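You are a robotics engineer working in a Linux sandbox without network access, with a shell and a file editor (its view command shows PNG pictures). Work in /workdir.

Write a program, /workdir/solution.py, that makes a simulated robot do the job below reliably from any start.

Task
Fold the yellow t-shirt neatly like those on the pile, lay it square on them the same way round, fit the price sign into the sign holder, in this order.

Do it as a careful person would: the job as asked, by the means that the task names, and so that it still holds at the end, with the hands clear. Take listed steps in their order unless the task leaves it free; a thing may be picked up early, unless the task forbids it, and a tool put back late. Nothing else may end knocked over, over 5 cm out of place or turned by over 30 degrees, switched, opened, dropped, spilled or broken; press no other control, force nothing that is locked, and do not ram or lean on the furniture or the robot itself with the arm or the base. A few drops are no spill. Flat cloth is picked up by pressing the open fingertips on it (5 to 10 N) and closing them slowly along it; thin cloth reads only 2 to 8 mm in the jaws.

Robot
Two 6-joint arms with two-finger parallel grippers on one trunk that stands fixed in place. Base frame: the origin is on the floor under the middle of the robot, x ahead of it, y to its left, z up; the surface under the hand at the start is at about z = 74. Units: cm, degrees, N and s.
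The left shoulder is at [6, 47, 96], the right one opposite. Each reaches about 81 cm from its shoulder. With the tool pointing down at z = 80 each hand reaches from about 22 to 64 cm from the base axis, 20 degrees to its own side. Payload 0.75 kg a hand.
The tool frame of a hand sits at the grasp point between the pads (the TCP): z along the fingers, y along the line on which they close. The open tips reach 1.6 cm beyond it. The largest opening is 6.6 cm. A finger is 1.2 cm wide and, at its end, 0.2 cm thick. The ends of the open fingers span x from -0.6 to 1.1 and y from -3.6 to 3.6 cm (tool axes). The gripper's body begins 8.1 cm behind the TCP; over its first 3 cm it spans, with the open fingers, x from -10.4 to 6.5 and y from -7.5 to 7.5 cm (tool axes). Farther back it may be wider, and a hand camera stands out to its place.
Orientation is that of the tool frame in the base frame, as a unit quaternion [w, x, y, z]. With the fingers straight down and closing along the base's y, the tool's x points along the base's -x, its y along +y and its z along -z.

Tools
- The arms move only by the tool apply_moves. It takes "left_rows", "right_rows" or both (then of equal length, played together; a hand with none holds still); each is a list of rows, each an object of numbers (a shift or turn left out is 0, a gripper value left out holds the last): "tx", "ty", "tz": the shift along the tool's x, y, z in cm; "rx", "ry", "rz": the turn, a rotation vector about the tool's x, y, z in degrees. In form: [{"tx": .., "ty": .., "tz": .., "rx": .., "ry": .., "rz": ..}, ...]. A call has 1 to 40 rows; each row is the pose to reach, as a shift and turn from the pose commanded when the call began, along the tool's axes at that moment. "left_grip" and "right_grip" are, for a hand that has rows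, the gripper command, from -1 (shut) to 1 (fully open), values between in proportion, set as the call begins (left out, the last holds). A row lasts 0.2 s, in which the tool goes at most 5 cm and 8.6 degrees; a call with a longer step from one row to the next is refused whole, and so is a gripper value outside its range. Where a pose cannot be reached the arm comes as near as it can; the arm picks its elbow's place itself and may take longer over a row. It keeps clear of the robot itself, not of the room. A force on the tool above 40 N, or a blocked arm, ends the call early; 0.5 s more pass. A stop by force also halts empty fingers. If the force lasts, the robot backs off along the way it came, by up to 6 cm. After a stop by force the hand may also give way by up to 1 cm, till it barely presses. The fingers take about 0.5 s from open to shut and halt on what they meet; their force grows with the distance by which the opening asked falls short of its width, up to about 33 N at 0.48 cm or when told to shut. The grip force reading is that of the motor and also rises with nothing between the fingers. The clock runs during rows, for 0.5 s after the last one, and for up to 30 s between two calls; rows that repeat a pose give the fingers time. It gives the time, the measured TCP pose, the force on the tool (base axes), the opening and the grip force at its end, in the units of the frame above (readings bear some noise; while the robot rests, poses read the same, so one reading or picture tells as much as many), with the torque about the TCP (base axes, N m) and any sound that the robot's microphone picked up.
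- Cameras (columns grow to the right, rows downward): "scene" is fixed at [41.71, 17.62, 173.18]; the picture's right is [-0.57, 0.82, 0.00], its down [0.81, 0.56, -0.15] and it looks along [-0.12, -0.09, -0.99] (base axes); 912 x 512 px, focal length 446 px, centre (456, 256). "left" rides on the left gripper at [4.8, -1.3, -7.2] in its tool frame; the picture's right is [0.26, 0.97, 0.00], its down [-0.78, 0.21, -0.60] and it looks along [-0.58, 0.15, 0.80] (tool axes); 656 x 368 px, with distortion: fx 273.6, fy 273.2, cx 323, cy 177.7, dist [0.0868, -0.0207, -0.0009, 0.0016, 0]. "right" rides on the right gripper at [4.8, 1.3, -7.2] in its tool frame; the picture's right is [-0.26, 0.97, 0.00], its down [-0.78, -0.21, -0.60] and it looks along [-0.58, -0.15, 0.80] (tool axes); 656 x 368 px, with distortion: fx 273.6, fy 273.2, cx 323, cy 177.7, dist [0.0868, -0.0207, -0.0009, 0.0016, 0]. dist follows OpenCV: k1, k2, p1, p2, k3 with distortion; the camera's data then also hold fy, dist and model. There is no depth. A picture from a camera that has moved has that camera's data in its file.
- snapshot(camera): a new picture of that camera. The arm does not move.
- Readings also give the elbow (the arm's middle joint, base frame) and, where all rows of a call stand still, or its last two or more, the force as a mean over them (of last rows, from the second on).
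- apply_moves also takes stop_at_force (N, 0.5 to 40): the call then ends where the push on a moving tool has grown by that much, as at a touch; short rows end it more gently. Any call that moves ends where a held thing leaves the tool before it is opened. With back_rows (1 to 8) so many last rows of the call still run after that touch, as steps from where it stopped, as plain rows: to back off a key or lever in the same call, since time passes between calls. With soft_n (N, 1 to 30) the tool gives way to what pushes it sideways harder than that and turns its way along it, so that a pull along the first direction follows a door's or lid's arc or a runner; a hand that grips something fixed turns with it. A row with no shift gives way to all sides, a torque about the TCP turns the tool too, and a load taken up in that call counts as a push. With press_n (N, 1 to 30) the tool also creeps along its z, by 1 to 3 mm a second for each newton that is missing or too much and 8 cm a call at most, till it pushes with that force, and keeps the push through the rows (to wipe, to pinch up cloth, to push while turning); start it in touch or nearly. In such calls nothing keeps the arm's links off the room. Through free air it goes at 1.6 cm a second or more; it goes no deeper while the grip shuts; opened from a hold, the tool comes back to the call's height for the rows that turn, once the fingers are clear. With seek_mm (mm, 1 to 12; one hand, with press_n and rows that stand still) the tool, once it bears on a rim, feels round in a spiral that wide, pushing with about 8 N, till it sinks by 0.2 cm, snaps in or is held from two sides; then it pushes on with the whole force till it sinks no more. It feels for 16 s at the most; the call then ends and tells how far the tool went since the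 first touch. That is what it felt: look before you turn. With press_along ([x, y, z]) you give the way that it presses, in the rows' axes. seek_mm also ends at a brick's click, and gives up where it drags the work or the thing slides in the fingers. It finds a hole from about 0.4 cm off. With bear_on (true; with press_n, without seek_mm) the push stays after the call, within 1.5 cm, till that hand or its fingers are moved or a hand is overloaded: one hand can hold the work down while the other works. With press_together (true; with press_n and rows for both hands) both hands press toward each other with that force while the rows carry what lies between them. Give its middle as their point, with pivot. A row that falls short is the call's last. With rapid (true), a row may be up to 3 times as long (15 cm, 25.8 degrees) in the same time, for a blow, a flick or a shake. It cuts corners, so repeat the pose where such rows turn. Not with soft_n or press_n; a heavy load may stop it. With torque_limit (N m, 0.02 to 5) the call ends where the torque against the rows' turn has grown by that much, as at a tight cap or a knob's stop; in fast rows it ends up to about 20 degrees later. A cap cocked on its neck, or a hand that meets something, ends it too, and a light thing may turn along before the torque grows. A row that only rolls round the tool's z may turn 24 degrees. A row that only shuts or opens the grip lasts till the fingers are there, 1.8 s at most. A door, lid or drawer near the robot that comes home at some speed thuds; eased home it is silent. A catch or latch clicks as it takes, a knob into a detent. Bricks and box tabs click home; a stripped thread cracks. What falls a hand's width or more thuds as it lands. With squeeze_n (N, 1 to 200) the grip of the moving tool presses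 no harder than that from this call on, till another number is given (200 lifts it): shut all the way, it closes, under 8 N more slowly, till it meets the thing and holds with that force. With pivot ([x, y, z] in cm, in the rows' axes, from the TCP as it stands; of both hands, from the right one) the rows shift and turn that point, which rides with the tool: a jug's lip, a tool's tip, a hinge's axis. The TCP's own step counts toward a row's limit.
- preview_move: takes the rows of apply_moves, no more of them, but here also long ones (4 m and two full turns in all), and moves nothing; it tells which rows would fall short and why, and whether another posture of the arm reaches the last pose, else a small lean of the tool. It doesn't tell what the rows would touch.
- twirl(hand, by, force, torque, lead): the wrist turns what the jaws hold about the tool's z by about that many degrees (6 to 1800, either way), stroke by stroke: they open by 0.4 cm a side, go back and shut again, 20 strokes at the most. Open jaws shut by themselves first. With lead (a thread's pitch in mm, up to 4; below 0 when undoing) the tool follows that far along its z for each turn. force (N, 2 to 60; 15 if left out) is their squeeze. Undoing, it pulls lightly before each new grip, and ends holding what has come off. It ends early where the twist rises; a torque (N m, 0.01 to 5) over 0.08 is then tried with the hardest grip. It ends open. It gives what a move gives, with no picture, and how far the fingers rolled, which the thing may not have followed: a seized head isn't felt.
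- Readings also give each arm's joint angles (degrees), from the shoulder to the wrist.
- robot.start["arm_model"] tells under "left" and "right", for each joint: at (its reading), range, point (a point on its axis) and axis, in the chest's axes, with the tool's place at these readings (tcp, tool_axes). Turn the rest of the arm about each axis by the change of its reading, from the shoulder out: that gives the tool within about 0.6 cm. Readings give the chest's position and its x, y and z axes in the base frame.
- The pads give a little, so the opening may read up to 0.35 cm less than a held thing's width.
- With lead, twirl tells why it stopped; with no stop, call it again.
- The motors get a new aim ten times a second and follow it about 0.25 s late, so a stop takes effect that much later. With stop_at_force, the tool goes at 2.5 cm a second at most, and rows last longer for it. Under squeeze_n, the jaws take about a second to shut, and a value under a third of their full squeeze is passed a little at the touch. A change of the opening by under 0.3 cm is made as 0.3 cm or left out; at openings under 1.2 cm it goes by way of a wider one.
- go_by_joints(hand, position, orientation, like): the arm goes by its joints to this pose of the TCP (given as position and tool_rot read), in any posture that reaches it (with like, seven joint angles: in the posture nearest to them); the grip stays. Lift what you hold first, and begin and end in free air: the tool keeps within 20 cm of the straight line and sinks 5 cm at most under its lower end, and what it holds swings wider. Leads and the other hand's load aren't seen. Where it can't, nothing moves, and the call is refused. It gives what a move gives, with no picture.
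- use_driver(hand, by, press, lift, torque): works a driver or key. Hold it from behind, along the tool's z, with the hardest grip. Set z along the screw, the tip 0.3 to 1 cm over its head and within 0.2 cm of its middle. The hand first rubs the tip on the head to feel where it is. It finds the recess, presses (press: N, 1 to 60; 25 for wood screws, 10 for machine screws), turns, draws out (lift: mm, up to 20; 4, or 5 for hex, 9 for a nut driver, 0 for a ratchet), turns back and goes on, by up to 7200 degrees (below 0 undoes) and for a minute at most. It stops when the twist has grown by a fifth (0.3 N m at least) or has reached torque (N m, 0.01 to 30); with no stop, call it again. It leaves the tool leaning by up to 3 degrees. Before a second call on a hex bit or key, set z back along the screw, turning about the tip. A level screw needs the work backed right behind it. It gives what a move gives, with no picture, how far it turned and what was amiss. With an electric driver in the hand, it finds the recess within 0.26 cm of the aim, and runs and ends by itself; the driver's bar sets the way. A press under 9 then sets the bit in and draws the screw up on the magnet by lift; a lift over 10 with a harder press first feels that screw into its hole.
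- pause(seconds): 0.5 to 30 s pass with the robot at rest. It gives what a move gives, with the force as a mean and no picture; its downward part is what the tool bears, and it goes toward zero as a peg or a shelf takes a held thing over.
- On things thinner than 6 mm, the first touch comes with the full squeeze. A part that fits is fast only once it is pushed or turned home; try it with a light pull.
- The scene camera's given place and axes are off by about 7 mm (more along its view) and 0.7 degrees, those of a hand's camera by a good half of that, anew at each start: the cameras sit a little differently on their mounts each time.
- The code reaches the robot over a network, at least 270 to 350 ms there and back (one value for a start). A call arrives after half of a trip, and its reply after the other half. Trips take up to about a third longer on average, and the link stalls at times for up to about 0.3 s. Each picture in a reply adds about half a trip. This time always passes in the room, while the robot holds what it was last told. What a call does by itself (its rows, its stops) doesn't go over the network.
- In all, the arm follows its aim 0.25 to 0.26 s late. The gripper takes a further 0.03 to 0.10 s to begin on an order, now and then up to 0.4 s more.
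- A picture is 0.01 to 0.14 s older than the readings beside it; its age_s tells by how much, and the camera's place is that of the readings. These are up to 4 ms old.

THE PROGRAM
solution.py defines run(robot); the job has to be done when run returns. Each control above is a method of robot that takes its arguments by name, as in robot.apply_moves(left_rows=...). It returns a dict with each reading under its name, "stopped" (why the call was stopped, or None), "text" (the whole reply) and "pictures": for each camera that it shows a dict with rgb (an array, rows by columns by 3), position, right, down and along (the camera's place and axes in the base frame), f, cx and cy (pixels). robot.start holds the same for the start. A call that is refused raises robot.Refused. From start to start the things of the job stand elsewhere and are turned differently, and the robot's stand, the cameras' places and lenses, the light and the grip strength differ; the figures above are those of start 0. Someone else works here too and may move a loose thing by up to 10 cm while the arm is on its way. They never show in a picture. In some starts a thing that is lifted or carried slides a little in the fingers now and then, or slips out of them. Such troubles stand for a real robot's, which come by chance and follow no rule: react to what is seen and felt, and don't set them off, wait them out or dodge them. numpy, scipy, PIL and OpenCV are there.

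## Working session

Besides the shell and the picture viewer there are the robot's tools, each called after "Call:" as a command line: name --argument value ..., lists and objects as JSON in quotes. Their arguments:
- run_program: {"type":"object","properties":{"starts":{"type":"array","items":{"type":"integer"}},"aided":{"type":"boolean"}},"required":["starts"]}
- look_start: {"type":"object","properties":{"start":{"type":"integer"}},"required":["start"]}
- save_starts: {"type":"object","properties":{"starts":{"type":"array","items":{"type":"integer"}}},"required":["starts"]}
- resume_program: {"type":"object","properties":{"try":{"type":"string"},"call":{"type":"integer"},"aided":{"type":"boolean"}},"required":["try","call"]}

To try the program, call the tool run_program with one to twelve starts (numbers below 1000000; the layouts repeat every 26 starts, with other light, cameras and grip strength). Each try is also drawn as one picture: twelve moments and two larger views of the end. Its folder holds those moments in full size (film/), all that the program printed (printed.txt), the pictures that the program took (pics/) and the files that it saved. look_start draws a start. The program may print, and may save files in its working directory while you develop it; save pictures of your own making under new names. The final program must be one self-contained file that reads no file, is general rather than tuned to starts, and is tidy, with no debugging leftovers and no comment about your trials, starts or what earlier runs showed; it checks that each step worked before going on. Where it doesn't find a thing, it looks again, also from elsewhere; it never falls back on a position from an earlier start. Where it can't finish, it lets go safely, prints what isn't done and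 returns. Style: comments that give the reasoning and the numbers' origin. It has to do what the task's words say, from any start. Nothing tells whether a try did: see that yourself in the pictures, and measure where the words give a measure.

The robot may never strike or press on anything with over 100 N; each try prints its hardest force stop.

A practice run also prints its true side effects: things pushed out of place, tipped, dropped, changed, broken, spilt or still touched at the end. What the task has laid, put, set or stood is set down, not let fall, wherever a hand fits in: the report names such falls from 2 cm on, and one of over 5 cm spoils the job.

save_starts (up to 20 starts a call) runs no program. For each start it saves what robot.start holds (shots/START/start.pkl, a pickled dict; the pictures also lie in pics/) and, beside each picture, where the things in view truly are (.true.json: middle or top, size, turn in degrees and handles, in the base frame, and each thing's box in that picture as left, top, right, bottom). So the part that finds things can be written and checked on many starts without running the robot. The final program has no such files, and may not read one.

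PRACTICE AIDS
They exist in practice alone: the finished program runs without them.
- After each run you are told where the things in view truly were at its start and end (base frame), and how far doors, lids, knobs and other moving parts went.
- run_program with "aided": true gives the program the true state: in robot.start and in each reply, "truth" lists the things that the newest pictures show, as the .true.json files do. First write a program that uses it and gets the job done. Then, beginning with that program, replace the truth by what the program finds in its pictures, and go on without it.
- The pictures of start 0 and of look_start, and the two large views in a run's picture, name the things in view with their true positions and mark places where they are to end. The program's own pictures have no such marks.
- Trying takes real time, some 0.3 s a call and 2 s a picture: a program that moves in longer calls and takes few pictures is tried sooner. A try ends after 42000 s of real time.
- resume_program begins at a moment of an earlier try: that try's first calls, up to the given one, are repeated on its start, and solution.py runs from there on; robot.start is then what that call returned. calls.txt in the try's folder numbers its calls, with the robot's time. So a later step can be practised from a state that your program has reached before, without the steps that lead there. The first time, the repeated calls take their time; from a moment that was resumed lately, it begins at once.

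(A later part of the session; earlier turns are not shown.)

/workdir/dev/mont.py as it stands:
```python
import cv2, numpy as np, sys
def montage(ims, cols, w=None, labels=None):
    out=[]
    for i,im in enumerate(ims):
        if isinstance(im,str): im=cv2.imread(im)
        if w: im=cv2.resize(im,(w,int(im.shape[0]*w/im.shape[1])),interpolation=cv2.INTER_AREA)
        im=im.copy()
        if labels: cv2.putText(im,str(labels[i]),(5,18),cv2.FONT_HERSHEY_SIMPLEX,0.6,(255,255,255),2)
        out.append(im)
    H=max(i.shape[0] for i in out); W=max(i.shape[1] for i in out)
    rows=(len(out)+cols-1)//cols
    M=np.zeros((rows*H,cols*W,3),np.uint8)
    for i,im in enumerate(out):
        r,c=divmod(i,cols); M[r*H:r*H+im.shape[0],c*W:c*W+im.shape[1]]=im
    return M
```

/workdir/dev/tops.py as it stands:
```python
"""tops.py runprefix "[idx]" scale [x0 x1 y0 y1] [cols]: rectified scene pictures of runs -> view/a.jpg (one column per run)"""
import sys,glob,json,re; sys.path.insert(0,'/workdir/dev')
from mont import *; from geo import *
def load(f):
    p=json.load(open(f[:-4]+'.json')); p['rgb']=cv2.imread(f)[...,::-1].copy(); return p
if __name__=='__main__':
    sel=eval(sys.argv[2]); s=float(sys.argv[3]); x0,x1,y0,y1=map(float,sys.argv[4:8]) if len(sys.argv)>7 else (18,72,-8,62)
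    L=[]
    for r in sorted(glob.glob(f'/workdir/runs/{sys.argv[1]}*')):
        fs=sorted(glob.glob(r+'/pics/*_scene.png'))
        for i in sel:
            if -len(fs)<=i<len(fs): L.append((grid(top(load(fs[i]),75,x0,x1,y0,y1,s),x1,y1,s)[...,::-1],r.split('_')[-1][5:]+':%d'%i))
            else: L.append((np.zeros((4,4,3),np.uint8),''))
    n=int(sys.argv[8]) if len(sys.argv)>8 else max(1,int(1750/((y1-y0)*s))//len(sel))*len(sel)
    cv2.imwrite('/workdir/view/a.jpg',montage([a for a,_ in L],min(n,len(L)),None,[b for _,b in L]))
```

```bash
cd /workdir; cat dev/plan.py dev/e11.py; cat dev/plantest.py; ls runs | tail -30
```

```text
CREASE=9.3; ALONG=17.5; HALF=21.5; PILE=78.2
def reach(z,tilt=None):
    """horizontal reach of the TCP at height z: at that tilt, or at the best one"""
    if tilt is None: return 30.23+np.sqrt(np.maximum(50.**2-(z-100.65)**2,0))
    t=np.radians(tilt); return 30.23+20*np.sin(t)+np.sqrt(np.maximum(900-(z+20*np.cos(t)-100.65)**2,0))
def dist(h,P): return np.hypot(P[...,0]-SH[h][0],P[...,1]-SH[h][1])
class Room:
    def __init__(s,holder,sign,pile,pu):
        s.holder=v3(holder,0); s.sign=v3(sign,0); s.pile=v3(pile,0); s.pu=pu; s.edge=holder[0]-8; s.left=holder[1]+58
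    def outside(s,P,c,a,half):
        d=P-c; return np.maximum(np.abs(d@hdir(a))-half[0],np.abs(d@hdir(a+90))-half[1])
    def to_pile(s,P): return s.outside(P,s.pile,s.pu,(11.45,9.45))
    def to_holder(s,P): return s.outside(P,s.holder,0,(2.3,4.3))
    def to_sign(s,P): return np.linalg.norm(P-s.sign,axis=-1)-2.7
    def height(s,P,m=0.):
        return np.where(s.to_sign(P)<m,79.,np.where(s.to_pile(P)<m,PILE,np.where(s.to_holder(P)<m,76.5,TABLE)))
    def ease(s,h,P):
        """cm of room to spare for a pinch at P (below 0: none)"""
        z=np.where(s.to_pile(P)<0,PILE,TABLE); d=dist(h,P); e=(P-v3(SH[h],0))/d[...,None]
        best=np.full(d.shape,-9.)
        for tilt in (0,20,30,40,45,50):
            t=np.radians(tilt); zt=z+1.6*np.cos(t)+.5*np.sin(t)
            m=reach(zt,tilt)+1.6*np.sin(t)-d-1.3
            for back in (8.1,11.1):
                C=P-e*((back+1.6)*np.sin(t)+6.5*np.cos(t)); low=zt+back*np.cos(t)-6.5*np.sin(t)
                m=np.where(low<s.height(C,2.5)+1,-9,m)
            best=np.maximum(best,m)
        return np.minimum.reduce([best,np.abs(s.to_pile(P))-3.5,s.to_holder(P)-4.5,s.to_sign(P)-8,P[...,0]-s.edge-3.5,d-24])
    def short(s,far,side,along=ALONG):
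        near='left' if far=='right' else 'right'; u=hdir(s.pu); l=hdir(s.pu+90)*side; N=s.pile-u*11.45
        return max(dist(h,N+u*a+l*t)-1-reach(z) for h,a in ((far,along+1),(near,2)) for t,z in ((CREASE,82.5),(-CREASE,97.5)))
GRID=np.stack([*np.meshgrid(np.arange(24,76,.5),np.arange(-20,50,.5),indexing='ij'),np.zeros((104,140))],-1).reshape(-1,3)
def plan_double(room,far,side):
    near='left' if far=='right' else 'right'; eb=room.ease(near,GRID); B=GRID[eb>0]; eb=eb[eb>0]; best=(1e9,)
    for a in range(-85,86,5):
        u=hdir(a); l=hdir(a+90); Ap=B+u*ALONG; F=B-l*side*CREASE
        m=np.minimum(eb,room.ease(far,Ap))
        for h,t in (('right',-14),('left',14)):
            Q=F+l*t; m=np.minimum.reduce([m,reach(room.height(Q,3)+5)-dist(h,Q),reach(98)-dist(h,Q+u*HALF)+2,Q[:,0]-room.edge+5,room.to_sign(Q)-10])
        O=np.stack([F+u*i+l*j for i in (0,7,14,21) for j in ((-15,-8,0,8,15) if i in(0,21) else (-23,-15,-8,0,8,15,23))])
        m=np.minimum.reduce([m,room.to_sign(O).min(0)-3,room.left-O[...,1].max(0)])
        cost=-3*np.minimum(m,1.5)+100*(m<0)+6*(room.to_pile(O)<0).mean(0)+2*(room.to_holder(O).min(0)<2)+12*(O[...,0]<room.edge).mean(0)+abs(a-room.pu)/40+1.5*(room.to_pile(Ap)<0)+3*(room.to_pile(B)<0)
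        k=cost.argmin()
        if cost[k]<best[0]: best=(cost[k],F[k],a,m[k])
    return best
def plan_flat(room):
    e=room.ease('right',GRID); ok=(e>0)&(room.to_pile(GRID)>0); Q=GRID[ok]; e=e[ok]; best=(1e9,)
    for a in range(-75,21,5):
        u=hdir(a); l=hdir(a+90); H=Q+l*14-u*20.3
        O=np.stack([H+u*i+l*j for i in (0,7,14,21) for j in (-15.5,-8,0,8,15.5)]); T=H+u*30-l*22.5
        m=np.minimum.reduce([e,room.to_pile(O).min(0)-1,room.to_holder(O).min(0)-1,room.left-O[...,1].max(0),reach(107)-1-dist('right',H-l*22.5),room.to_sign(T)-8,O[...,0].min(0)-room.edge+8,reach(82)-dist('left',H+u*30+l*22.5),room.ease('left',Q+l*28)])
        cost=-3*np.minimum(m,2)+100*(m<0)+.5*np.maximum(room.edge-O[...,0].min(0),0)+abs(a)/30
        k=cost.argmin()
        if cost[k]<best[0]: best=(cost[k],H[k],a,m[k])
    return best
def pinch(b,spots,width=4.0,above=7,force=6):
    """spots: hand -> (point on the surface, closing heading)"""
    W={}; hd={}
    for h,(p,closing) in spots.items():
        R,hd[h]=level(h,p,closing,margin=1.,z=p[2]); t=R.apply([0,0,1.]); q=p-1.6*t+UP*0.5*np.hypot(*t[:2])
        W[h]=[(q+UP*k,leaned(h,q+UP*k,R,.6)) for k in (above,2.4,.7)]
    b.move({h:w[:2] for h,w in W.items()},{h:grip(width) for h in W},tag='over')
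    e={h:b.pose(h)[0]-b.cmd[h][0] for h in W}
    b.move({h:[(w[2][0]-e[h]*A(1,1,0)-UP*.4,w[2][1])] for h,w in W.items()},step=.8,tag='down')
    for h in W:
        kw=dict(press_n=force,press_along=[float(x) for x in b.cmd[h][1].inv().apply(-UP)])
        b.path({h:[b.cmd[h]]*5},tag='press',**kw)
        b.path({h:[b.cmd[h]]},{h:-1},tag='shut',**kw)
    b.holding(W)
    return hd
def spread(b,room):
    hx,hy=room.holder[:2]
    t=b.shirt(); o=np.array(t['own_corners']); c=np.array(t['centre'])
    e=room.ease('right',GRID); k=(np.linalg.norm(GRID-A(hx+3,min(hy+24,16),0),axis=1)+100*(room.to_pile(GRID)<0)-5*np.minimum(e,2.5)).argmin(); T=GRID[k][:2]; a=ang(o[2]-c); b.log('T',T,e[k])
    p=v3(c,77); _,R=held('left',p)
    b.move({'right':[(A(26,-22,105),aim(50,15))],'left':[(p+UP*14,leaned('left',p+UP*14,R))]})
    b.go('left',(p,R),tag='in'); b.jaws({'left':1.4})
    q=v3(T-11.0*hdir(-100)[:2],77.5); RT=Rot.from_euler('z',-100-a,degrees=True)*aim(bearing('left',p),0)
    b.go('left',(q,RT),tag='slide'); b.jaws({'left':4.3})
    t=b.park(['left'],14); o=np.array(t['own_corners']); c=np.array(t['centre'])
    pr=o[2][:2]-unit((o[2]-c)[:2])*0.8; d=unit((o[3]-c)[:2]); pl=o[3][:2]+d*0.2
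    b.move({'right':[held('right',v3(pr,92))],'left':[held('left',v3(pl,92))]})
    pinch(b,{'right':(v3(pr,74.2),bearing('right',pr)+90),'left':(v3(pl,74.2),ang(d)+90)})
    hd={'left':None,'right':None}; S=22.3
    b.move({'right':[held('right',A(42,8,z),lo=15) for z in (84,92,99)],'left':[held('left',A(44,22,110),lo=20),held('left',A(43,19,125),lo=50),held('left',A(42,16,139),lo=84)]},hold=2,tag='hang'); b.holding()
    b.path({h:[(b.cmd[h][0]+A(dx,0,0),leaned(h,b.cmd[h][0]+A(dx,0,0),b.cmd[h][1])) for dx in (4,6,2,-3,-6,-2,3,6,2,0,0,0)] for h in SH},tag='shake',rapid=True)
    _,H,U,m=plan_flat(room); u=hdir(U); l=hdir(U+90); b.log('flat',H,U,m)
    def at(s,z): return H+u*s-l*S+UP*max(z,83),H+u*s+l*S+UP*z
    b.move({'right':[held('right',A(40,4,108),lo=15),held('right',at(2,116)[0],lo=15)],'left':[held('left',A(50,33,132),lo=66),held('left',at(2,115)[1],lo=20)]},hold=3,tag='level'); b.holding()
    P=[at(s,z) for s,z in [(0,109),(0,107.5),(6,104),(26,84),(29,81)]]
    b.carry({'right':[p[0] for p in P],'left':[p[1] for p in P]},hd,lo={'right':15},step=3,tag='layfwd'); b.holding()
    b.jaws({h:4 for h in SH})
    return b.park(),U
def double(b,room,t,far,side):
    o=np.array(t['own_corners']); o[:,2]=0; l=unit(o[0]-o[1]); u=A(l[1],-l[0],0); w=np.linalg.norm(o[0]-o[1]); b.log('hem',w,ang(u))
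    if w<27: raise Exception('hem short')
    Q=(o[0]+o[1])/2+u*20.3+UP*74.2; S=13.8; P={'right':Q-l*S,'left':Q+l*S}
    b.move({h:[held(h,v3(P[h],90))] for h in SH})
    hd=pinch(b,{h:(P[h],ang(u)) for h in SH},3.5); a0=ang(u)
    _,F,U,m=plan_double(room,far,side); u=hdir(U); l=hdir(U+90); b.log('double',F,U,m)
    def go(P,**kw):
        b.move({'right':[held('right',v3(c-hdir(k+90)*S,z),lo=15) for c,k,z in P],'left':[held('left',v3(c+hdir(k+90)*S,z),hd['left']+k-a0) for c,k,z in P]},**kw)
    z0=float(room.height(np.stack([F+l*S,F-l*S]),3).max()); z1=float(room.height(np.stack([F+u*20+l*j for j in(-9,0,9)])).mean())
    go([(Q+hdir(a0)*3,a0,88),(Q+hdir(a0)*6,a0,105)],step=3.5,tag='up')
    go([(F+u*22,U,z1+28)],step=3.5,hold=3,tag='over'); b.holding(); b.snap(); b.shirt()
    go([(F+u*22,U,z1+23.5),(F+u*2,U,z0+5.5),(F,U,z0+4)],step=2.5,tag='layback')
    F=v3((b.pose('left')[0]+b.pose('right')[0])/2,0)
    b.jaws({h:3.5 for h in SH})
    return b.park(),F,U
def place(b,room,t,F,U,far,side):
    near='left' if far=='right' else 'right'; n=v3(t['neck'],0); u=hdir(U); l=hdir(U+90); b.log('neck',(n-F)@u,(n-F)@l,'hem',[np.round([(v3(c,0)-F)@u,(v3(c,0)-F)@l],1) for c in t['own_corners']])
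    P={near:F+l*side*CREASE+u*1.5,far:F+u*ALONG+l*((n-F)@l+side*CREASE)}
    P={h:v3(p,float(room.height(p))+.4) for h,p in P.items()}
    b.move({h:[held(h,v3(P[h],92))] for h in SH})
    pinch(b,{h:(P[h],U+bearing(h,room.pile)+90-room.pu) for h in SH},4)
    span=np.linalg.norm((P[far]-P[near])[:2]); u1=hdir(room.pu); l1=hdir(room.pu+90)*side; N=room.pile-u1*9.7; B=v3(P[near],0)
    def pose(h,p,k):
        hd=bearing(h,p); s=1 if h=='right' else -1
        if h==far and s*wrap(hd-k)<40:
            for d in (40,35,30,25,20):
                q=held(h,p,k+s*d,lo=15)
                if s*wrap(hd-k)<d and posture(h,*q)[0]>.5 and 0: return q
        return held(h,p,lo=15)
    def go(W,**kw): return b.move({near:[pose(near,v3(c,z),k) for c,k,z in W],far:[pose(far,v3(c+hdir(k)*span,z),k) for c,k,z in W]},**kw)
    a0=ang(P[far]-P[near]); a=room.pu
    go([(B-l*side*1,a0,86),(B-l*side*5,a0,100),(B-l*side*2,(a0+a)/2,117)],step=3.5,tag='up'); b.holding()
    go([(N+l1*5,a,117)],step=3,hold=4,tag='over'); b.holding(); b.snap(); b.shirt()
    go([(N+l1*5.5,a,PILE+34.5),(N+l1*1,a,PILE+30.5),(N-l1*10.5,a,PILE+19.5)],step=2.5,tag='lay1'); b.snap(); b.shirt()
    go([(N+l1*7,a,PILE+5),(N+l1*9.5,a,PILE+4)],step=2.5,tag='lay2')
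    b.jaws({h:2.5 for h in SH}); b.park()
def main(b):
    pile=max(b.thing('folded yellow t-shirt'),key=lambda t:t['centre'][2])
    room=Room(b.thing('sign holder')[0]['top'],b.thing('price sign')[0]['centre'],pile['centre'],pile['yaw']+90)
    far,side=min((('left',-1),('right',-1),('right',1)),key=lambda k:room.short(*k)+(k[1]>0)*2); b.log(far,side,room.short(far,side))
    t,U=spread(b,room); t,F,U=double(b,room,t,far,side); place(b,room,t,F,U,far,side)
import sys; sys.path.insert(0,'/workdir/dev')
exec(open('/workdir/dev/lib2.py').read()); exec(open('/workdir/dev/plan.py').read())
from lay import things
EYE={12:((62,-4),19,(42.5,-20.5)),15:((68,7),-20,(52,-11.2)),23:((66,-11),4,(47,-19)),25:((63,-2),25,(46,-17.5))}
def room(n):
    T=things(n); g=lambda s:[t for t in T if t['name']==s]
    if n in EYE: c,a,sg=EYE[n]
    else:
        p=max(g('folded yellow t-shirt'),key=lambda t:t['centre'][2]); c=p['centre']; a=p['yaw']+90; sg=g('price sign')[0]['centre']
    return Room(g('sign holder')[0]['top'],sg,c,a)
if __name__=='__main__':
  for n in range(26):
    r=room(n); f=plan_flat(r); out='%2d flat %5.1f %s %3d m%.1f |'%(n,f[0],np.round(f[1][:2]),f[2],f[3])
    for far,side in (('left',-1),('right',-1),('right',1),('left',1)):
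        sh=r.short(far,side)
        if sh<5:
            d=plan_double(r,far,side); out+=' %s%+d short %.1f cost %.1f %s u%d |'%(far[0],side,sh,d[0],np.round(d[1][:2]),d[2])
    print(out)
012_start19
012_start2
012_start22
012_start6
012_start8
013_start0
013_start10
013_start11
013_start19
013_start2
013_start22
013_start5
013_start6
014_start0
014_start11
014_start19
014_start2
014_start22
014_start5
014_start6
014_start8
015_start15
016_start10
016_start11
016_start16
016_start22
016_start24
016_start7
017_start2
018_start2
```

```bash
cd /workdir; ls runs/016_start24 runs/016_start24/film runs/016_start24/pics; cat runs/016_start24/log.txt | cut -c1-260; cat dev/rows.py dev/geo.py dev/lay.py dev/mock.py
```

```text
runs/016_start24:
calls.txt
film
film.png
log.txt
pics
printed.txt
solution.py

runs/016_start24/film:
00_0s.png
01_12s.png
02_27s.png
03_43s.png
04_57s.png
05_63s.png
06_83s.png
07_91s.png
08_103s.png
09_116s.png
10_130s.png
11_131s.png

runs/016_start24/pics:
000_left.json
000_left.png
000_right.json
000_right.png
000_scene.json
000_scene.png
009_scene.json
009_scene.png
029_scene.json
029_scene.png
042_scene.json
042_scene.png
047_scene.json
047_scene.png
061_scene.json
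061_scene.png
063_scene.json
063_scene.png
069_scene.json
069_scene.png
left -1 -1.8374097246043561
   SHIRT [[42.1, 37.0, 74.2], [49.2, 37.7, 74.2], [53.4, 26.1, 74.1], [46.0, 45.3, 74.1]] neck [57.7, 33.3, 74.5] open 0.19 top 84.4
T [35.5 15. ] 2.5142035836292367
[1  t=2.1 w=2] r [ 26.  -21.8 104.9] e[ 0.   0.2 -0.1] Fz0.2 o6.6 g0.0 q[ 0 71  2] | l [49.9 37.  91.2] e[-0.5 -0.1  0.2] Fz-0.7 o6.6 g0.0 q[ 0 71  0] 
[2 in t=3.5 w=11] l [50.6 36.9 78. ] e[ 0.2 -0.2  1. ] Fz3.4 o6.6 g0.0 q[ 0 50  0] 
[3 jaws t=6.0 w=71] l [50.6 36.9 77.6] e[ 0.2 -0.2  0.6] Fz2.4 o1.31 g9.1 q[ 0 49  0] 
[4 slide t=7.6 w=108] l [37.6 26.2 77. ] e[ 0.2  0.4 -0.5] Fz0.7 o1.26 g7.2 q[ 0 40 -4] 
[5 jaws t=8.8 w=131] l [37.4 26.  77. ] e[-0.1  0.2 -0.5] Fz-1.1 o4.25 g0.1 q[ 0 40 -4] 
[6 park t=12.1 w=158] l [ 21.9  61.6 104.6] e[-0.1 -0.4 -0.4] Fz-2.4 o4.27 g0.1 q[  4  81 -16] 
   SHIRT [[30.7, 31.3, 74.2], [36.3, 26.8, 74.1], [38.4, 14.6, 74.1], [38.1, 37.8, 74.1]] neck [45.9, 21.3, 74.4] open 0.24 top 80.5
[8  t=15.2 w=161] r [38.4 15.2 92.4] e[ 0.  -0.2  0.4] Fz-0.7 o6.6 g0.1 q[ 0 52  0] | l [37.7 38.2 92.2] e[-0.4  0.3  0.2] Fz-0.9 o4.27 g0.1 q[ 0 63  0] 
[9 over t=18.0 w=163] r [38.2 14.5 79. ] e[0.3 0.  0.8] Fz1.4 o4.0 g0.0 q[ 0 27  0] | l [38.6 37.8 79. ] e[ 0.5 -0.2  0.8] Fz0.9 o3.96 g0.0 q[  0  37 -73] 
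[10 down t=19.5 w=173] r [37.9 14.6 76.8] e[0.3 0.1 0.8] Fz0.6 o4.0 g0.0 q[ 0 25  0] | l [38.1 38.  76.7] e[ 0.5 -0.2  0.6] Fz1.8 o3.96 g0.0 q[  0  33 -73] 
[11 press t=21.3 w=201] r [37.9 14.5 75.4] e[ 0.2  0.1 -0.7] Fz6.0 o4.0 g0.0 q[ 0 24  0] 
[12 shut t=27.1 w=285] r [38.  14.9 75.2] e[ 0.1  0.4 -0.1] Fz8.4 o0.36 g9.6 q[ 0 22  1] 
[13 press t=28.9 w=313] l [38.1 38.  75.8] e[ 0.5 -0.2 -0.3] Fz17.1 o4.0 g1.0 q[  0  31 -73] 
[14 shut t=34.8 w=405] l [38.  38.  75.8] e[-0.1  0.   0. ] Fz8.9 o0.42 g8.4 q[  0  31 -73] 
[15 hang t=39.4 w=491] r [41.8  8.2 95.4] e[-0.2  0.2 -3.6] Fz-1.3 o0.36 g9.4 q[ 0 69  0] | l [ 43.2  15.2 136.5] e[ 1.2 -0.8 -2.5] Fz-2.2 o0.39 g7.8 q[ 1 35  0] 
[16 shake t=42.6 w=542] l [ 43.2  15.2 137.1] e[ 1.2 -0.8 -1.9] Fz3.5 o0.39 g8.1 q[ 0 35  0] | r [42.1  8.1 97.6] e[ 0.1  0.1 -1.4] Fz-0.7 o0.36 g10.4 q[ 0 70  0] 
flat [39.10915831 37.31470374  0.        ] -65 2.0975277219788193
[17 level t=46.6 w=602] r [ 20.   26.4 114.1] e[ 0.2  0.3 -1.9] Fz-1.6 o0.36 g9.8 q[ 1 20 -1] | l [ 60.1  44.7 114.3] e[-0.  -0.2 -0.7] Fz-5.5 o0.39 g7.3 q[ 0 92  0] 
[18 layfwd t=51.2 w=676] r [30.8  1.2 80.4] e[-0.3 -0.4 -2.6] Fz-1.3 o0.34 g9.4 q[ 0 48  0] | l [71.  20.6 80. ] e[-0.6  0.2 -1. ] Fz1.1 o0.39 g7.9 q[ 0 39  0] 
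[19 jaws t=52.8 w=704] l [71.1 20.6 80. ] e[-0.5  0.1 -1. ] Fz0.6 o4.0 g0.1 q[ 0 38  0] | r [30.8  1.1 80.4] e[-0.4 -0.5 -2.5] Fz-1.3 o4.05 g0.0 q[ 0 48  0] 
[20 park t=56.9 w=709] l [ 22.3  61.7 104. ] e[ 0.3 -0.3 -1. ] Fz-2.3 o4.0 g0.1 q[  2  80 -15] | r [ 26.1 -21.5 104.2] e[ 0.1  0.5 -0.8] Fz0.4 o4.05 g0.0 q[-1 71  2] 
   SHIRT [[59.2, 42.6, 74.2], [29.1, 33.9, 74.9], [30.9, 3.7, 76.5], [71.6, 17.2, 74.9]] neck [48.3, 16.4, 74.2] open 0.69 top 80.4
hem 31.33209217399949 -73.87877367490219
[22  t=60.8 w=712] l [62.7 23.  89.2] e[-0.3  0.5 -0.8] Fz-1.6 o4.0 g0.1 q[ 0 76  0] | r [36.6 14.5 88.6] e[ 0.1 -0.4 -1.4] Fz-0.2 o4.05 g0.1 q[ 0 55  0] 
[23 over t=62.8 w=715] l [62.6 22.6 78. ] e[-0.1  0.2 -0.2] Fz0.7 o3.49 g0.1 q[-11  64  46] | r [35.6 13.8 77.1] e[ 0.  -0.4 -1. ] Fz0.7 o3.54 g0.0 q[-47  34  68] 
[24 down t=64.7 w=735] l [62.4 22.5 76. ] e[-0.3  0.2 -0.1] Fz5.5 o3.49 g0.0 q[-11  62  47] | r [35.8 14.5 75.8] e[ 0.2 -0.2 -0.2] Fz6.8 o3.47 g0.5 q[-48  34  68] 
[25 press t=66.5 w=751] l [62.6 22.5 76. ] e[-0.2  0.2 -0.1] Fz6.8 o3.49 g0.1 q[-11  62  47] 
[26 shut t=72.4 w=847] l [62.7 22.4 76. ] e[ 0.2 -0.1 -0. ] Fz7.6 o0.41 g10.6 q[-12  62  47] 
[27 press t=74.2 w=875] r [35.8 14.6 75.8] e[ 0.2 -0.1 -0.2] Fz6.7 o3.47 g0.3 q[-48  34  68] 
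[28 shut t=76.0 w=910] r [35.8 14.7 75.7] e[-0.   0.2 -0.1] Fz6.9 o0.29 g30.8 q[-48  33  69] 
double [29.68945159 29.26461069  0.        ] 5 1.4627907967664242
[29 up t=78.8 w=957] r [ 38.2   9.4 101. ] e[ 0.   0.3 -4. ] Fz-2.3 o0.27 g30.3 q[ 0 69  0] | l [ 64.7  16.8 100.7] e[-0.1  0.  -4.3] Fz-0.9 o0.37 g9.6 q[ 0 64 44] 
[30 over t=82.5 w=998] r [ 52.5  17.7 100. ] e[-0.3  0.2 -2. ] Fz0.5 o0.27 g30.4 q[ 2 -4 -2] | l [ 50.7  44.7 100.1] e[ 0.3 -0.2 -1.9] Fz-0.6 o0.37 g9.4 q[ 0 88 97] 
   SHIRT [[48.5, 44.8, 79.4], [52.8, 23.9, 81.9], [55.6, 12.5, 87.7], [52.7, 49.8, 87.8]] neck [54.2, 28.5, 78.8] open 0.13 top 101.5
[32 layback t=86.8 w=1052] r [30.9 15.2 77.1] e[-0.  -0.3 -0.9] Fz2.2 o0.27 g30.5 q[ 0 47  0] | l [28.7 42.8 78. ] e[ 0.2 -0.2  0. ] Fz2.8 o0.37 g8.9 q[  1  26 104] 
[33 jaws t=88.1 w=1069] l [28.5 42.8 77.9] e[ 0.1 -0.2 -0.1] Fz2.1 o3.47 g0.0 q[  1  25 105] | r [30.8 15.1 76.8] e[-0.1 -0.4 -1.2] Fz1.2 o3.47 g0.1 q[ 0 47  0] 
[34 park t=91.1 w=1080] l [ 21.6  61.7 104.1] e[-0.4 -0.3 -0.9] Fz-2.7 o3.47 g0.0 q[  3  80 -16] | r [ 26.  -21.4 104.1] e[ 0.   0.6 -0.9] Fz1.0 o3.47 g0.1 q[-1 71  3] 
   SHIRT [[45.4, 45.8, 74.2], [46.4, 21.4, 74.2], [40.1, 8.2, 74.3], [37.8, 50.0, 75.9]] neck [50.0, 29.3, 74.2] open 0.5 top 77.4
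neck 20.148408066850084 -1.4716495410560877 hem [array([17. , 15.4]), array([15.9, -9. ]), array([  8.4, -21.6]), array([ 9.8, 20.2])]
[36  t=94.7 w=1083] l [47.9 20.1 91.3] e[-0.3  0.3 -0.7] Fz-1.3 o3.47 g0.1 q[ 0 77  0] | r [32.  19.6 90.4] e[-0.1 -0.2 -1.5] Fz-0.9 o3.47 g0.0 q[ 0 44  1] 
[37 over t=96.1 w=1084] l [48.2 19.8 78.5] e[ 0.1 -0.   0.1] Fz1.3 o3.98 g0.1 q[ 0 59 -3] | r [31.5 18.5 77.3] e[-0.2 -0.3 -0.9] Fz1.0 o3.98 g0.0 q[ 2 17 -3] 
[38 down t=97.5 w=1099] l [48.1 19.8 76.3] e[ 0.  -0.1 -0. ] Fz1.8 o3.98 g0.1 q[ 0 56 -3] | r [31.6 18.8 75.7] e[-0.3 -0.2 -0.5] Fz5.9 o3.96 g0.1 q[ 3 16 -4] 
[39 press t=99.4 w=1140] l [48.2 19.8 76. ] e[ 0.1 -0.1 -0.3] Fz9.4 o3.98 g0.1 q[ 0 55 -3] 
[40 shut t=101.7 w=1183] l [48.3 20.  76. ] e[0.1 0.2 0. ] Fz8.2 o0.49 g32.8 q[ 0 55 -3] 
[41 press t=103.5 w=1221] r [31.7 18.9 75.6] e[-0.2 -0.1 -0.5] Fz7.2 o3.96 g0.1 q[ 3 15 -4] 
[42 shut t=109.3 w=1327] r [32.1 19.  75.4] e[ 0.4  0.  -0.2] Fz7.6 o0.24 g8.1 q[ 4 15 -5] 
[43 up t=113.0 w=1384] r [ 31.8  22.9 112.2] e[-0.1  1.  -4.8] Fz-2.7 o0.22 g8.5 q[ 0 22  0] | l [ 48.1  22.2 116.7] e[ 0.1  0.1 -0.3] Fz-5.9 o0.48 g33.7 q[  1 104   0] 
[44 over t=116.4 w=1429] r [ 46.6   0.8 114.8] e[ 0.3  0.1 -2.2] Fz-3.1 o0.22 g7.7 q[ 0 66  0] | l [ 62.2   0.8 116.1] e[-0.1 -0.4 -0.9] Fz-2.8 o0.46 g32.9 q[ 1 32  0] 
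   SHIRT [[66.7, -1.7, 89.2], [62.3, 0.0, 112.6], [55.7, -3.7, 105.3], [58.3, 3.0, 82.4]] neck [65.5, 2.4, 107.1] open 0.12 top 116.4
[46 lay1 t=120.2 w=1473] r [45.5 16.1 96. ] e[-0.2 -0.1 -1.7] Fz-1.1 o0.2 g7.2 q[ 0 33  0] | l [61.5 16.4 97.1] e[-0.3 -0.4 -0.6] Fz-3.4 o0.44 g33.0 q[ 0 77  0] 
   SHIRT [[61.8, 2.8, 79.2], [59.4, 17.1, 94.3], [53.9, 13.9, 84.4], [55.1, 5.0, 78.9]] neck [63.7, 17.1, 87.7] open 0.21 top 97.1
[48 lay2 t=123.7 w=1543] r [46.2 -1.3 82.5] e[-0.2  2.5  0.3] Fz0.8 o0.2 g7.6 q[ 0 58  0] | l [61.6 -0.2 82.9] e[-0.9  3.   0.7] Fz1.9 o0.44 g32.9 q[ 0 26  0] ['left hand out of reach, approached as far as the arm can: row 10 (row 10: the arm would meet the ot
[49 lay2 t=124.7 w=1564] r [46.1 -2.3 81.4] e[-0.3  1.5 -0.8] Fz1.2 o0.22 g7.1 q[ 0 58  0] | l [61.6 -0.5 83.1] e[-0.9  2.8  0.9] Fz1.6 o0.44 g32.8 q[ 1 25  0] ['left hand out of reach, approached as far as the arm can: row 1 (row 1: the arm would meet the oth
[50 jaws t=126.0 w=1585] l [61.8 -0.3 83.2] e[0.2 0.2 0.1] Fz2.1 o2.45 g0.0 q[ 1 25 -1] | r [45.9 -2.4 81.1] e[-0.2 -0.1 -0.3] Fz-0.2 o2.52 g0.0 q[ 0 57  0] 
[51 park t=130.4 w=1606] l [ 22.   61.8 103.8] e[-0.  -0.2 -1.2] Fz-2.4 o2.45 g0.1 q[  5  79 -18] | r [ 26.  -21.9 105. ] e[ 0.   0.1 -0. ] Fz0.9 o2.52 g0.1 q[ 0 71  2] 
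   SHIRT [[62.2, 0.8, 78.3], [61.0, -0.6, 79.1], [54.6, 5.3, 80.9], [54.9, 5.0, 78.9]] neck [65.2, 6.9, 80.0] open 0.25 top 82.5
"""rows.py run "starts" "[idx]" scale x0 x1 y0 y1 -> view/a.jpg, one row per start"""
import sys,glob; sys.path.insert(0,'/workdir/dev')
from tops import *
run=sys.argv[1]; sel=eval(sys.argv[3]); s=float(sys.argv[4]); x0,x1,y0,y1=map(float,sys.argv[5:9]); L=[]
for n in sys.argv[2].split():
    fs=sorted(glob.glob(f'/workdir/runs/{run}_start{n}/pics/*_scene.png'))
    for i in sel:
        L.append((grid(top(load(fs[i]),76,x0,x1,y0,y1,s),x1,y1,s)[...,::-1],n+':%d'%i) if -len(fs)<=i<len(fs) else (np.zeros((4,4,3),np.uint8),''))
cv2.imwrite('/workdir/view/a.jpg',montage([a for a,_ in L],int(sys.argv[9]) if len(sys.argv)>9 else len(sel),None,[b for _,b in L]))
import numpy as np, cv2
def project(p,P):
    P=np.asarray(P,float); d=P-np.asarray(p['position'])
    z=d@np.asarray(p['along']); x=d@np.asarray(p['right'])/z; y=d@np.asarray(p['down'])/z
    if 'dist' in p:
        k1,k2,p1,p2,k3=p['dist']; r2=np.minimum(x*x+y*y,3.0); g=1+k1*r2+k2*r2*r2+k3*r2**3
        x,y=x*g+2*p1*x*y+p2*(r2+2*x*x), y*g+p1*(r2+2*y*y)+2*p2*x*y
    u=p['f']*x+p['cx']; v=p.get('fy',p['f'])*y+p['cy']
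    return np.stack([np.where(z>0,u,-1e4),np.where(z>0,v,-1e4)],-1)
def top(p,z=74,x0=15,x1=105,y0=-40,y1=85,s=6):
    X,Y=np.meshgrid(x1-np.arange(int((x1-x0)*s))/s,y1-np.arange(int((y1-y0)*s))/s,indexing='ij')
    uv=project(p,np.stack([X,Y,np.full_like(X,z)],-1)).astype(np.float32)
    return cv2.remap(p['rgb'],uv[...,0],uv[...,1],cv2.INTER_CUBIC)
def grid(im,x1=105,y1=85,s=6,step=10):
    im=im.copy(); H,W=im.shape[:2]
    for x in range(-100,200,step):
        r=int((x1-x)*s)
        if 0<=r<H: cv2.line(im,(0,r),(12,r),(255,255,255),1); cv2.putText(im,str(x),(14,r+4),0,0.4,(255,255,255),1)
        for y in range(-100,200,step):
            c=int((y1-y)*s)
            if 0<=r<H and 0<=c<W: cv2.circle(im,(c,r),1,(255,255,255),-1)
    for y in range(-100,200,step):
        c=int((y1-y)*s)
        if 0<=c<W: cv2.putText(im,str(y),(c-8,H-5),0,0.4,(255,255,255),1)
    return im
import json,numpy as np
def things(n):
    T={}
    for c in ('scene','left','right'):
        for t in json.load(open(f'/workdir/shots/{n}/pics/000_{c}.true.json'))['things']: T[(t['name'],str(t.get('centre')),str(t.get('top')))]=t
    return list(T.values())
if __name__=='__main__':
  for n in range(26):
    T=things(n); g=lambda s:[t for t in T if t['name']==s]
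    if not g('folded yellow t-shirt'): print(n,'no pile in view',g('sign holder')[:1]); continue
    p=max(g('folded yellow t-shirt'),key=lambda t:t['centre'][2]); h=g('sign holder'); s=g('price sign'); y=g('yellow t-shirt')[0]
    a=np.radians(p['yaw']+90); u=np.array([np.cos(a),np.sin(a)]); l=np.array([-u[1],u[0]]); c=np.array(p['centre'][:2])
    d=lambda q,sh:np.linalg.norm(q-[6,sh])
    C=lambda i,j:c+u*11.45*i+l*9.45*j
    o=np.array(y['own_corners']); 
    print(n,'H',h[0]['top'][:2] if h else None,'S',s[0]['centre'][:2] if s else None,'P',c,round(p['yaw']+90),'heap',y['centre'][:2],round(np.degrees(np.arctan2(*(o[2]-o[3])[1::-1]))),
      'L:nl%.0f fl%.0f c%.0f R:nr%.0f fr%.0f c%.0f'%(d(C(-1,1),47),d(C(1,1),47),d(c,47),d(C(-1,-1),-47),d(C(1,-1),-47),d(c,-47)),'leftedge %.0f'%max(C(1,1)[1],C(-1,1)[1]))
  print(things(0))
"""kinematic dry run of solution.py: catches code errors and over-long rows"""
import sys,os,json,pickle,runpy,copy,numpy as np
from scipy.spatial.transform import Rotation as Rot
class Refused(Exception): pass
class Mock:
    Refused=Refused
    def __init__(s,n):
        s.start=pickle.load(open(f'/workdir/shots/{n}/start.pkl','rb')); T={}
        for c in ('scene','left','right'):
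            for t in json.load(open(f'/workdir/shots/{n}/pics/000_{c}.true.json'))['things']: T[(t['name'],str(t.get('centre')))]=t
        s.start['truth']=list(T.values()); s.st={k:v for k,v in s.start.items() if k not in('pictures','arm_model')}; s.st['text']=''
    def apply_moves(s,**k):
        st=s.st=dict(s.st); f=3 if k.get('rapid') else 1; L=set()
        for h in('left','right'):
            if h+'_rows' not in k: continue
            rows=k[h+'_rows']; assert 1<=len(rows)<=40; L.add(len(rows))
            q=st[h+'_tool_rot']; R=Rot.from_quat([*q[1:],q[0]]); t0=np.zeros(3); r0=Rot.identity()
            for r in rows:
                t=np.array([r.get(a,0) for a in('tx','ty','tz')]); rr=Rot.from_rotvec([r.get(a,0) for a in('rx','ry','rz')],degrees=True)
                assert np.linalg.norm(t-t0)<=5*f+1e-3,('step',h,t-t0); assert np.degrees((r0.inv()*rr).magnitude())<=8.6*f+1e-3,('turn',h,np.degrees((r0.inv()*rr).magnitude()))
                t0,r0=t,rr
            st[h+'_position']=np.round(np.array(st[h+'_position'])+R.apply(t0),2).tolist(); q=(R*r0).as_quat(); st[h+'_tool_rot']=[q[3],*q[:3]]
            if h+'_grip' in k: assert -1<=k[h+'_grip']<=1; st[h+'_opening']=round(max(.3,(k[h+'_grip']+1)*3.3),2)
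        assert len(L)==1; st['clock']=round(st['clock']+L.pop()*.2+.9,1)
        return dict(st,pictures={})
    def snapshot(s,camera): return dict(s.st,pictures={camera:s.start['pictures'][camera]})
    def pause(s,seconds): return dict(s.st,pictures={})
if __name__=='__main__':
    os.makedirs('/tmp/mock',exist_ok=True); os.chdir('/tmp/mock')
    for n in sys.argv[1:]:
        m=Mock(int(n)); runpy.run_path('/workdir/solution.py')['run'](m)
        print(n,'ok',m.st['clock'],[l.strip() for l in open('log.txt') if 'REACH' in l] if os.path.exists('log.txt') else '')
```

View /workdir/start0/pics/000_scene.png

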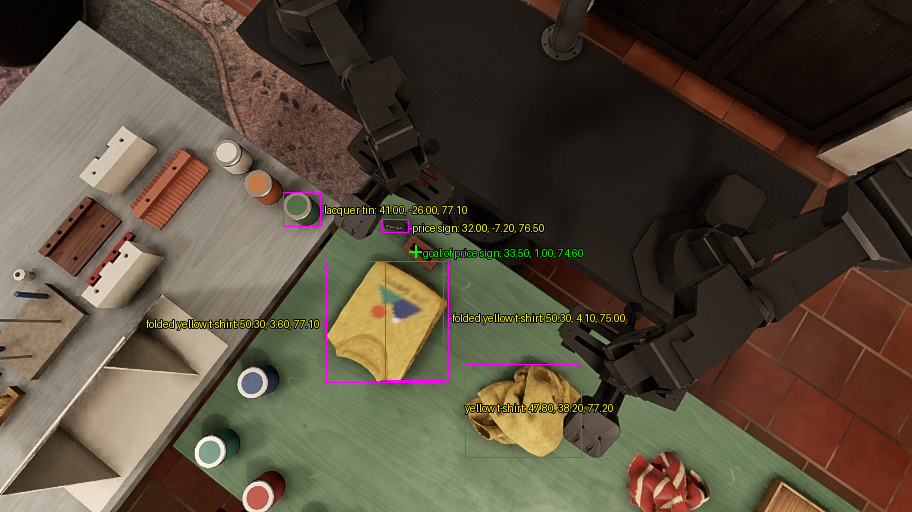

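```bash
cd /workdir; cat dev/tops.py; python3 dev/rows.py 016 "24" "[2,4,5,6,-1]" 7 20 80 -20 55 3; cat runs/016_start24/printed.txt | head; python3 - <<E
import json
for t in json.load(open('/workdir/shots/0/pics/000_scene.true.json'))['things']: print(t)
E
```

```text
"""tops.py runprefix "[idx]" scale [x0 x1 y0 y1] [cols]: rectified scene pictures of runs -> view/a.jpg (one column per run)"""
import sys,glob,json,re; sys.path.insert(0,'/workdir/dev')
from mont import *; from geo import *
def load(f):
    p=json.load(open(f[:-4]+'.json')); p['rgb']=cv2.imread(f)[...,::-1].copy(); return p
if __name__=='__main__':
    sel=eval(sys.argv[2]); s=float(sys.argv[3]); x0,x1,y0,y1=map(float,sys.argv[4:8]) if len(sys.argv)>7 else (18,72,-8,62)
    L=[]
    for r in sorted(glob.glob(f'/workdir/runs/{sys.argv[1]}*')):
        fs=sorted(glob.glob(r+'/pics/*_scene.png'))
        for i in sel:
            if -len(fs)<=i<len(fs): L.append((grid(top(load(fs[i]),75,x0,x1,y0,y1,s),x1,y1,s)[...,::-1],r.split('_')[-1][5:]+':%d'%i))
            else: L.append((np.zeros((4,4,3),np.uint8),''))
    n=int(sys.argv[8]) if len(sys.argv)>8 else max(1,int(1750/((y1-y0)*s))//len(sel))*len(sel)
    cv2.imwrite('/workdir/view/a.jpg',montage([a for a,_ in L],min(n,len(L)),None,[b for _,b in L]))
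{'name': 'yellow t-shirt', 'centre': [47.8, 38.2, 77.2], 'corners': [[54.5, 27.4, 74.6], [53.1, 44.3, 79.8], [39.2, 46.8, 74.4], [39.1, 34.4, 75.3]], 'top_z': 84.4, 'own_corners': [[39.8, 35.8, 74.2], [46.5, 38.4, 74.2], [53.7, 28.5, 74.1], [41.3, 44.9, 74.1]], 'lies_open': 0.19, 'neck': [55.8, 36.6, 74.5], 'box': [465, 364, 581, 457]}
{'name': 'price sign', 'centre': [32.0, -7.2, 76.5], 'size': [5.0, 1.2, 5.0], 'yaw': -63.0, 'tilt': 0, 'foot_top_z': [74.0, 79.0], 'box': [382, 219, 408, 232]}
{'name': 'sign holder', 'top': [33.5, 1.0, 74.6], 'size': [5.3, 1.5], 'yaw': -90.0}
{'name': 'folded yellow t-shirt', 'centre': [50.3, 3.6, 77.1], 'size': [18.9, 22.9, 2.1], 'yaw': -86.0, 'tilt': 0, 'foot_top_z': [76.1, 78.2], 'box': [326, 261, 443, 382]}
{'name': 'folded yellow t-shirt', 'centre': [50.3, 4.1, 75.0], 'size': [18.9, 22.9, 2.1], 'yaw': -89.0, 'tilt': 0, 'foot_top_z': [73.8, 76.2], 'box': [385, 261, 448, 380]}
{'name': 'lacquer tin', 'centre': [41.0, -26.0, 77.1], 'size': [6.2, 6.2, 6.2], 'yaw': 0.0, 'tilt': 0, 'foot_top_z': [74.0, 80.2], 'box': [283, 192, 320, 226]}
```

View /workdir/view/a.jpg

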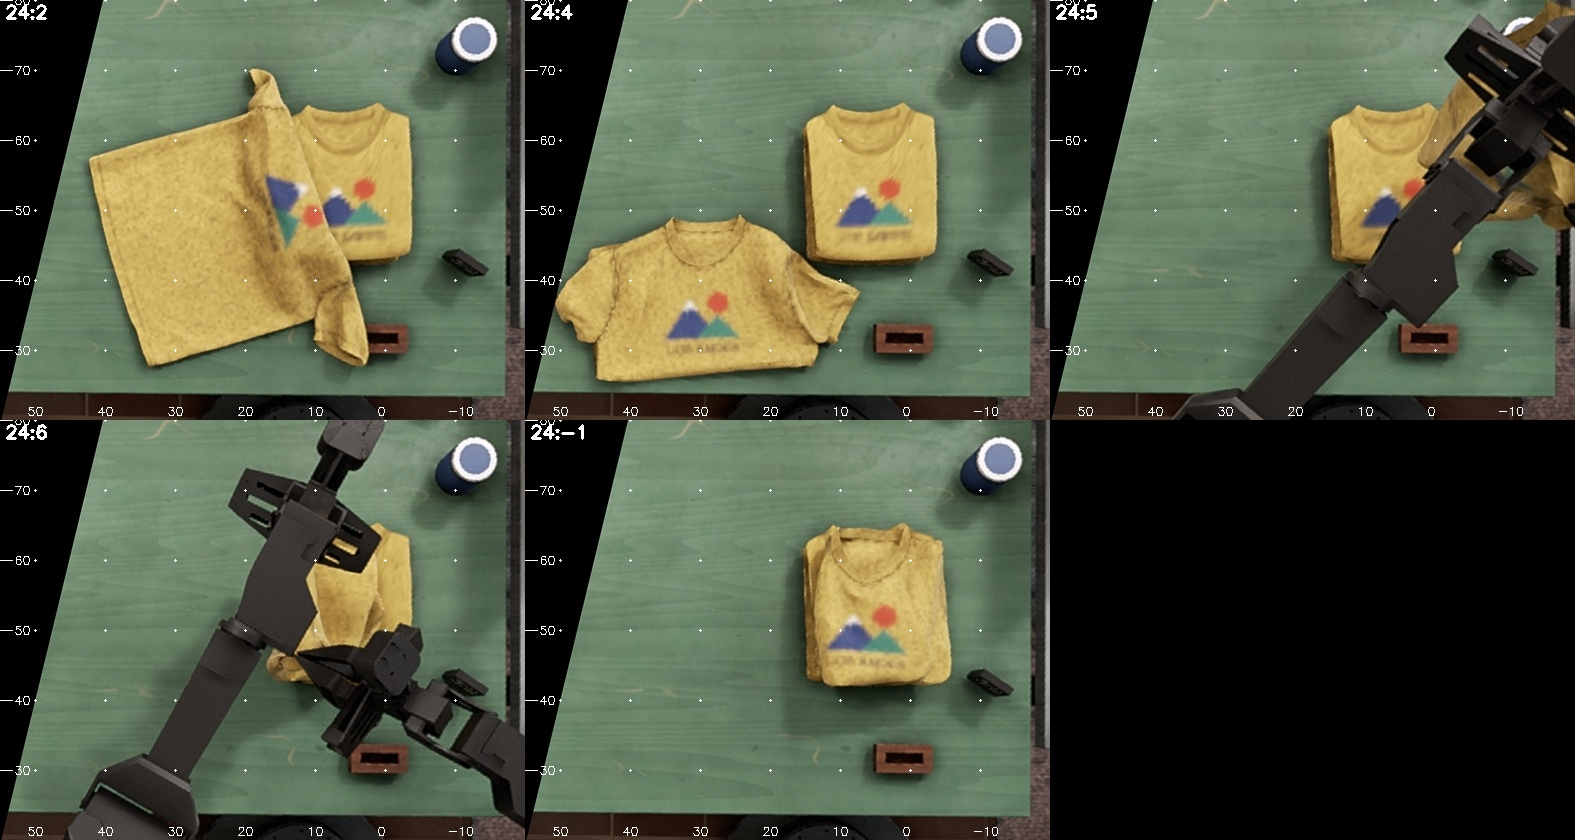

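```bash
cd /workdir; cat runs/*/log.txt | grep -o "\[['\"].*" | sed -E 's/[0-9.-]+/N/g' | cut -c1-170 | sort | uniq -c | sort -rn | head -30; grep -l "not holding" runs/*/log.txt; head -20 runs/016_start24/calls.txt | cut -c1-200; ls runs | wc -l
```

```text
    173 ['stops so far: N, the hardest at N N']
     48 ['stops so far: N']
     22 ['stopped in row N (left hand): the held thing left the tool; the commanded pose is now the measured one']
     19 ['left hand out of reach, approached as far as the arm can: row N (row N: the arm would meet the other arm; short by N cm and N degrees)', 'right hand out of reach, appro
     16 ['left hand out of reach, approached as far as the arm can: row N (row N: the arm would meet the other arm; short by N cm and N degrees)']
     12 ['right hand out of reach, approached as far as the arm can: row N (row N: joint N at its end (N is at the shoulder); short by N cm and N degrees)', 'stops so far: N, the
     12 ["right hand out of reach, approached as far as the arm can: row N (row N: the arm would meet the robot's body; short by N cm and N degrees)"]
     10 ['right hand out of reach, approached as far as the arm can: row N (row N: joint N at its end (N is at the shoulder); short by N cm and N degrees)']
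      9 ['stopped', 'text', 'every row is in reach', 'pictures']) every row is in reach
      5 ['right hand out of reach, approached as far as the arm can: row N (row N: the arm is stretched; short by N cm and N degrees)']
      5 ['right hand out of reach, approached as far as the arm can: row N (row N: the arm is stretched; short by N cm and N degrees)', 'stops so far: N']
      5 ['left hand out of reach, approached as far as the arm can: row N (row N: joint N at its end (N is at the shoulder); short by N cm and N degrees)']
      5 ["right hand out of reach, approached as far as the arm can: row N (row N: the arm would meet the robot's body; short by N cm and N degrees)", 'stops so far: N, the harde
      4 ['stops so far: N, the hardest at N N', 'stopped in row N (left hand): the force on the tool passed its limit at N N (the readings are from after the stop); the commanded
      4 ["right hand out of reach, approached as far as the arm can: row N (row N: the arm would meet the robot's body; short by N cm and N degrees)", 'stops so far: N']
      3 ['stops so far: N', 'stopped in row N (right hand): the arm was blocked; the commanded pose is now the measured one']
      3 ['right hand out of reach, approached as far as the arm can: row N (row N: joint N, N at its end (N is at the shoulder); short by N cm and N degrees)']
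      3 ['left hand out of reach, approached as far as the arm can: row N (row N: the arm would meet the other arm; short by N cm and N degrees)', 'stops so far: N']
      3 ["right hand out of reach, approached as far as the arm can: row N (row N: the arm can't take that pose from this posture; short by N cm and N degrees)"]
      2 ['the right wrist leant on something, up to N N']
      2 ['stops so far: N, the hardest at N N', 'stopped in row N (right hand): the force on the tool passed its limit at N N (the readings are from after the stop); the commande
      2 ['stops so far: N', 'stopped in row N (left hand): the arm was blocked (hand on the other arm); the commanded pose is now the measured one']
      2 ['right']=None
      2 ['right hand out of reach, approached as far as the arm can: row N (row N: the arm would meet the other arm; short by N cm and N degrees)']
      2 ['right hand out of reach, approached as far as the arm can: row N (row N: the arm would meet the other arm; short by N cm and N degrees)', 'stops so far: N, the hardest 
      2 ["left hand out of reach, approached as far as the arm can: row N (row N: the arm can't take that pose from this posture; short by N cm and N degrees)"]
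      1 ['stops so far: N, the hardest at N N', 'stopped in row N (right hand): the held thing left the tool; the commanded pose is now the measured one']
      1 ['stops so far: N, the hardest at N N', "stopped in row N (left hand): the force on the tool passed its limit at N N (the readings are from after the stop) (hand on the r
      1 ['stopped', 'text', 'right hand would fall short', 'pictures']) right hand would fall short: row N, N (row N: the arm can't take that pose from this posture; short by N c
      1 ['stopped', 'text', 'left hand would fall short', 'pictures']) left hand would fall short: row N, N (row N: the arm can't take that pose from this posture; short by N cm 
runs/014_start11/log.txt
runs/014_start2/log.txt
runs/014_start8/log.txt
runs/016_start10/log.txt
runs/016_start22/log.txt
1 2.1 s apply_moves
2 3.5 s apply_moves
3 6.0 s apply_moves
4 7.6 s apply_moves
5 8.8 s apply_moves
6 12.1 s apply_moves
7 12.4 s snapshot
8 15.2 s apply_moves
9 18.0 s apply_moves
10 19.5 s apply_moves
11 21.3 s apply_moves
12 27.1 s apply_moves
13 28.9 s apply_moves
14 34.8 s apply_moves
15 39.4 s apply_moves
16 42.6 s apply_moves
17 46.6 s apply_moves
18 51.2 s apply_moves
19 52.8 s apply_moves
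20 56.9 s apply_moves
63
```

Call:
save_starts --starts '[26,27,28,29,30,31,32,33,34,35,36,37,38,39,40,41,42,43,44,45]'

```text
shots/26: start.pkl, pics/000_scene.true.json, pics/000_right.true.json, pics/000_left.true.json
shots/27: start.pkl, pics/000_scene.true.json, pics/000_right.true.json, pics/000_left.true.json
shots/28: start.pkl, pics/000_scene.true.json, pics/000_right.true.json, pics/000_left.true.json
shots/29: start.pkl, pics/000_scene.true.json, pics/000_right.true.json, pics/000_left.true.json
shots/30: start.pkl, pics/000_scene.true.json, pics/000_right.true.json, pics/000_left.true.json
shots/31: start.pkl, pics/000_scene.true.json, pics/000_right.true.json, pics/000_left.true.json
shots/32: start.pkl, pics/000_scene.true.json, pics/000_right.true.json, pics/000_left.true.json
shots/33: start.pkl, pics/000_scene.true.json, pics/000_right.true.json, pics/000_left.true.json
shots/34: start.pkl, pics/000_scene.true.json, pics/000_right.true.json, pics/000_left.true.json
shots/35: start.pkl, pics/000_scene.true.json, pics/000_right.true.json, pics/000_left.true.json
shots/36: start.pkl, pics/000_scene.true.json, pics/000_right.true.json, pics/000_left.true.json
shots/37: start.pkl, pics/000_scene.true.json, pics/000_right.true.json, pics/000_left.true.json
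shots/38: start.pkl, pics/000_scene.true.json, pics/000_right.true.json, pics/000_left.true.json
shots/39: start.pkl, pics/000_scene.true.json, pics/000_right.true.json, pics/000_left.true.json
shots/40: start.pkl, pics/000_scene.true.json, pics/000_right.true.json, pics/000_left.true.json
shots/41: start.pkl, pics/000_scene.true.json, pics/000_right.true.json, pics/000_left.true.json
shots/42: start.pkl, pics/000_scene.true.json, pics/000_right.true.json, pics/000_left.true.json
shots/43: start.pkl, pics/000_scene.true.json, pics/000_right.true.json, pics/000_left.true.json
shots/44: start.pkl, pics/000_scene.true.json, pics/000_right.true.json, pics/000_left.true.json
shots/45: start.pkl, pics/000_scene.true.json, pics/000_right.true.json, pics/000_left.true.json
```

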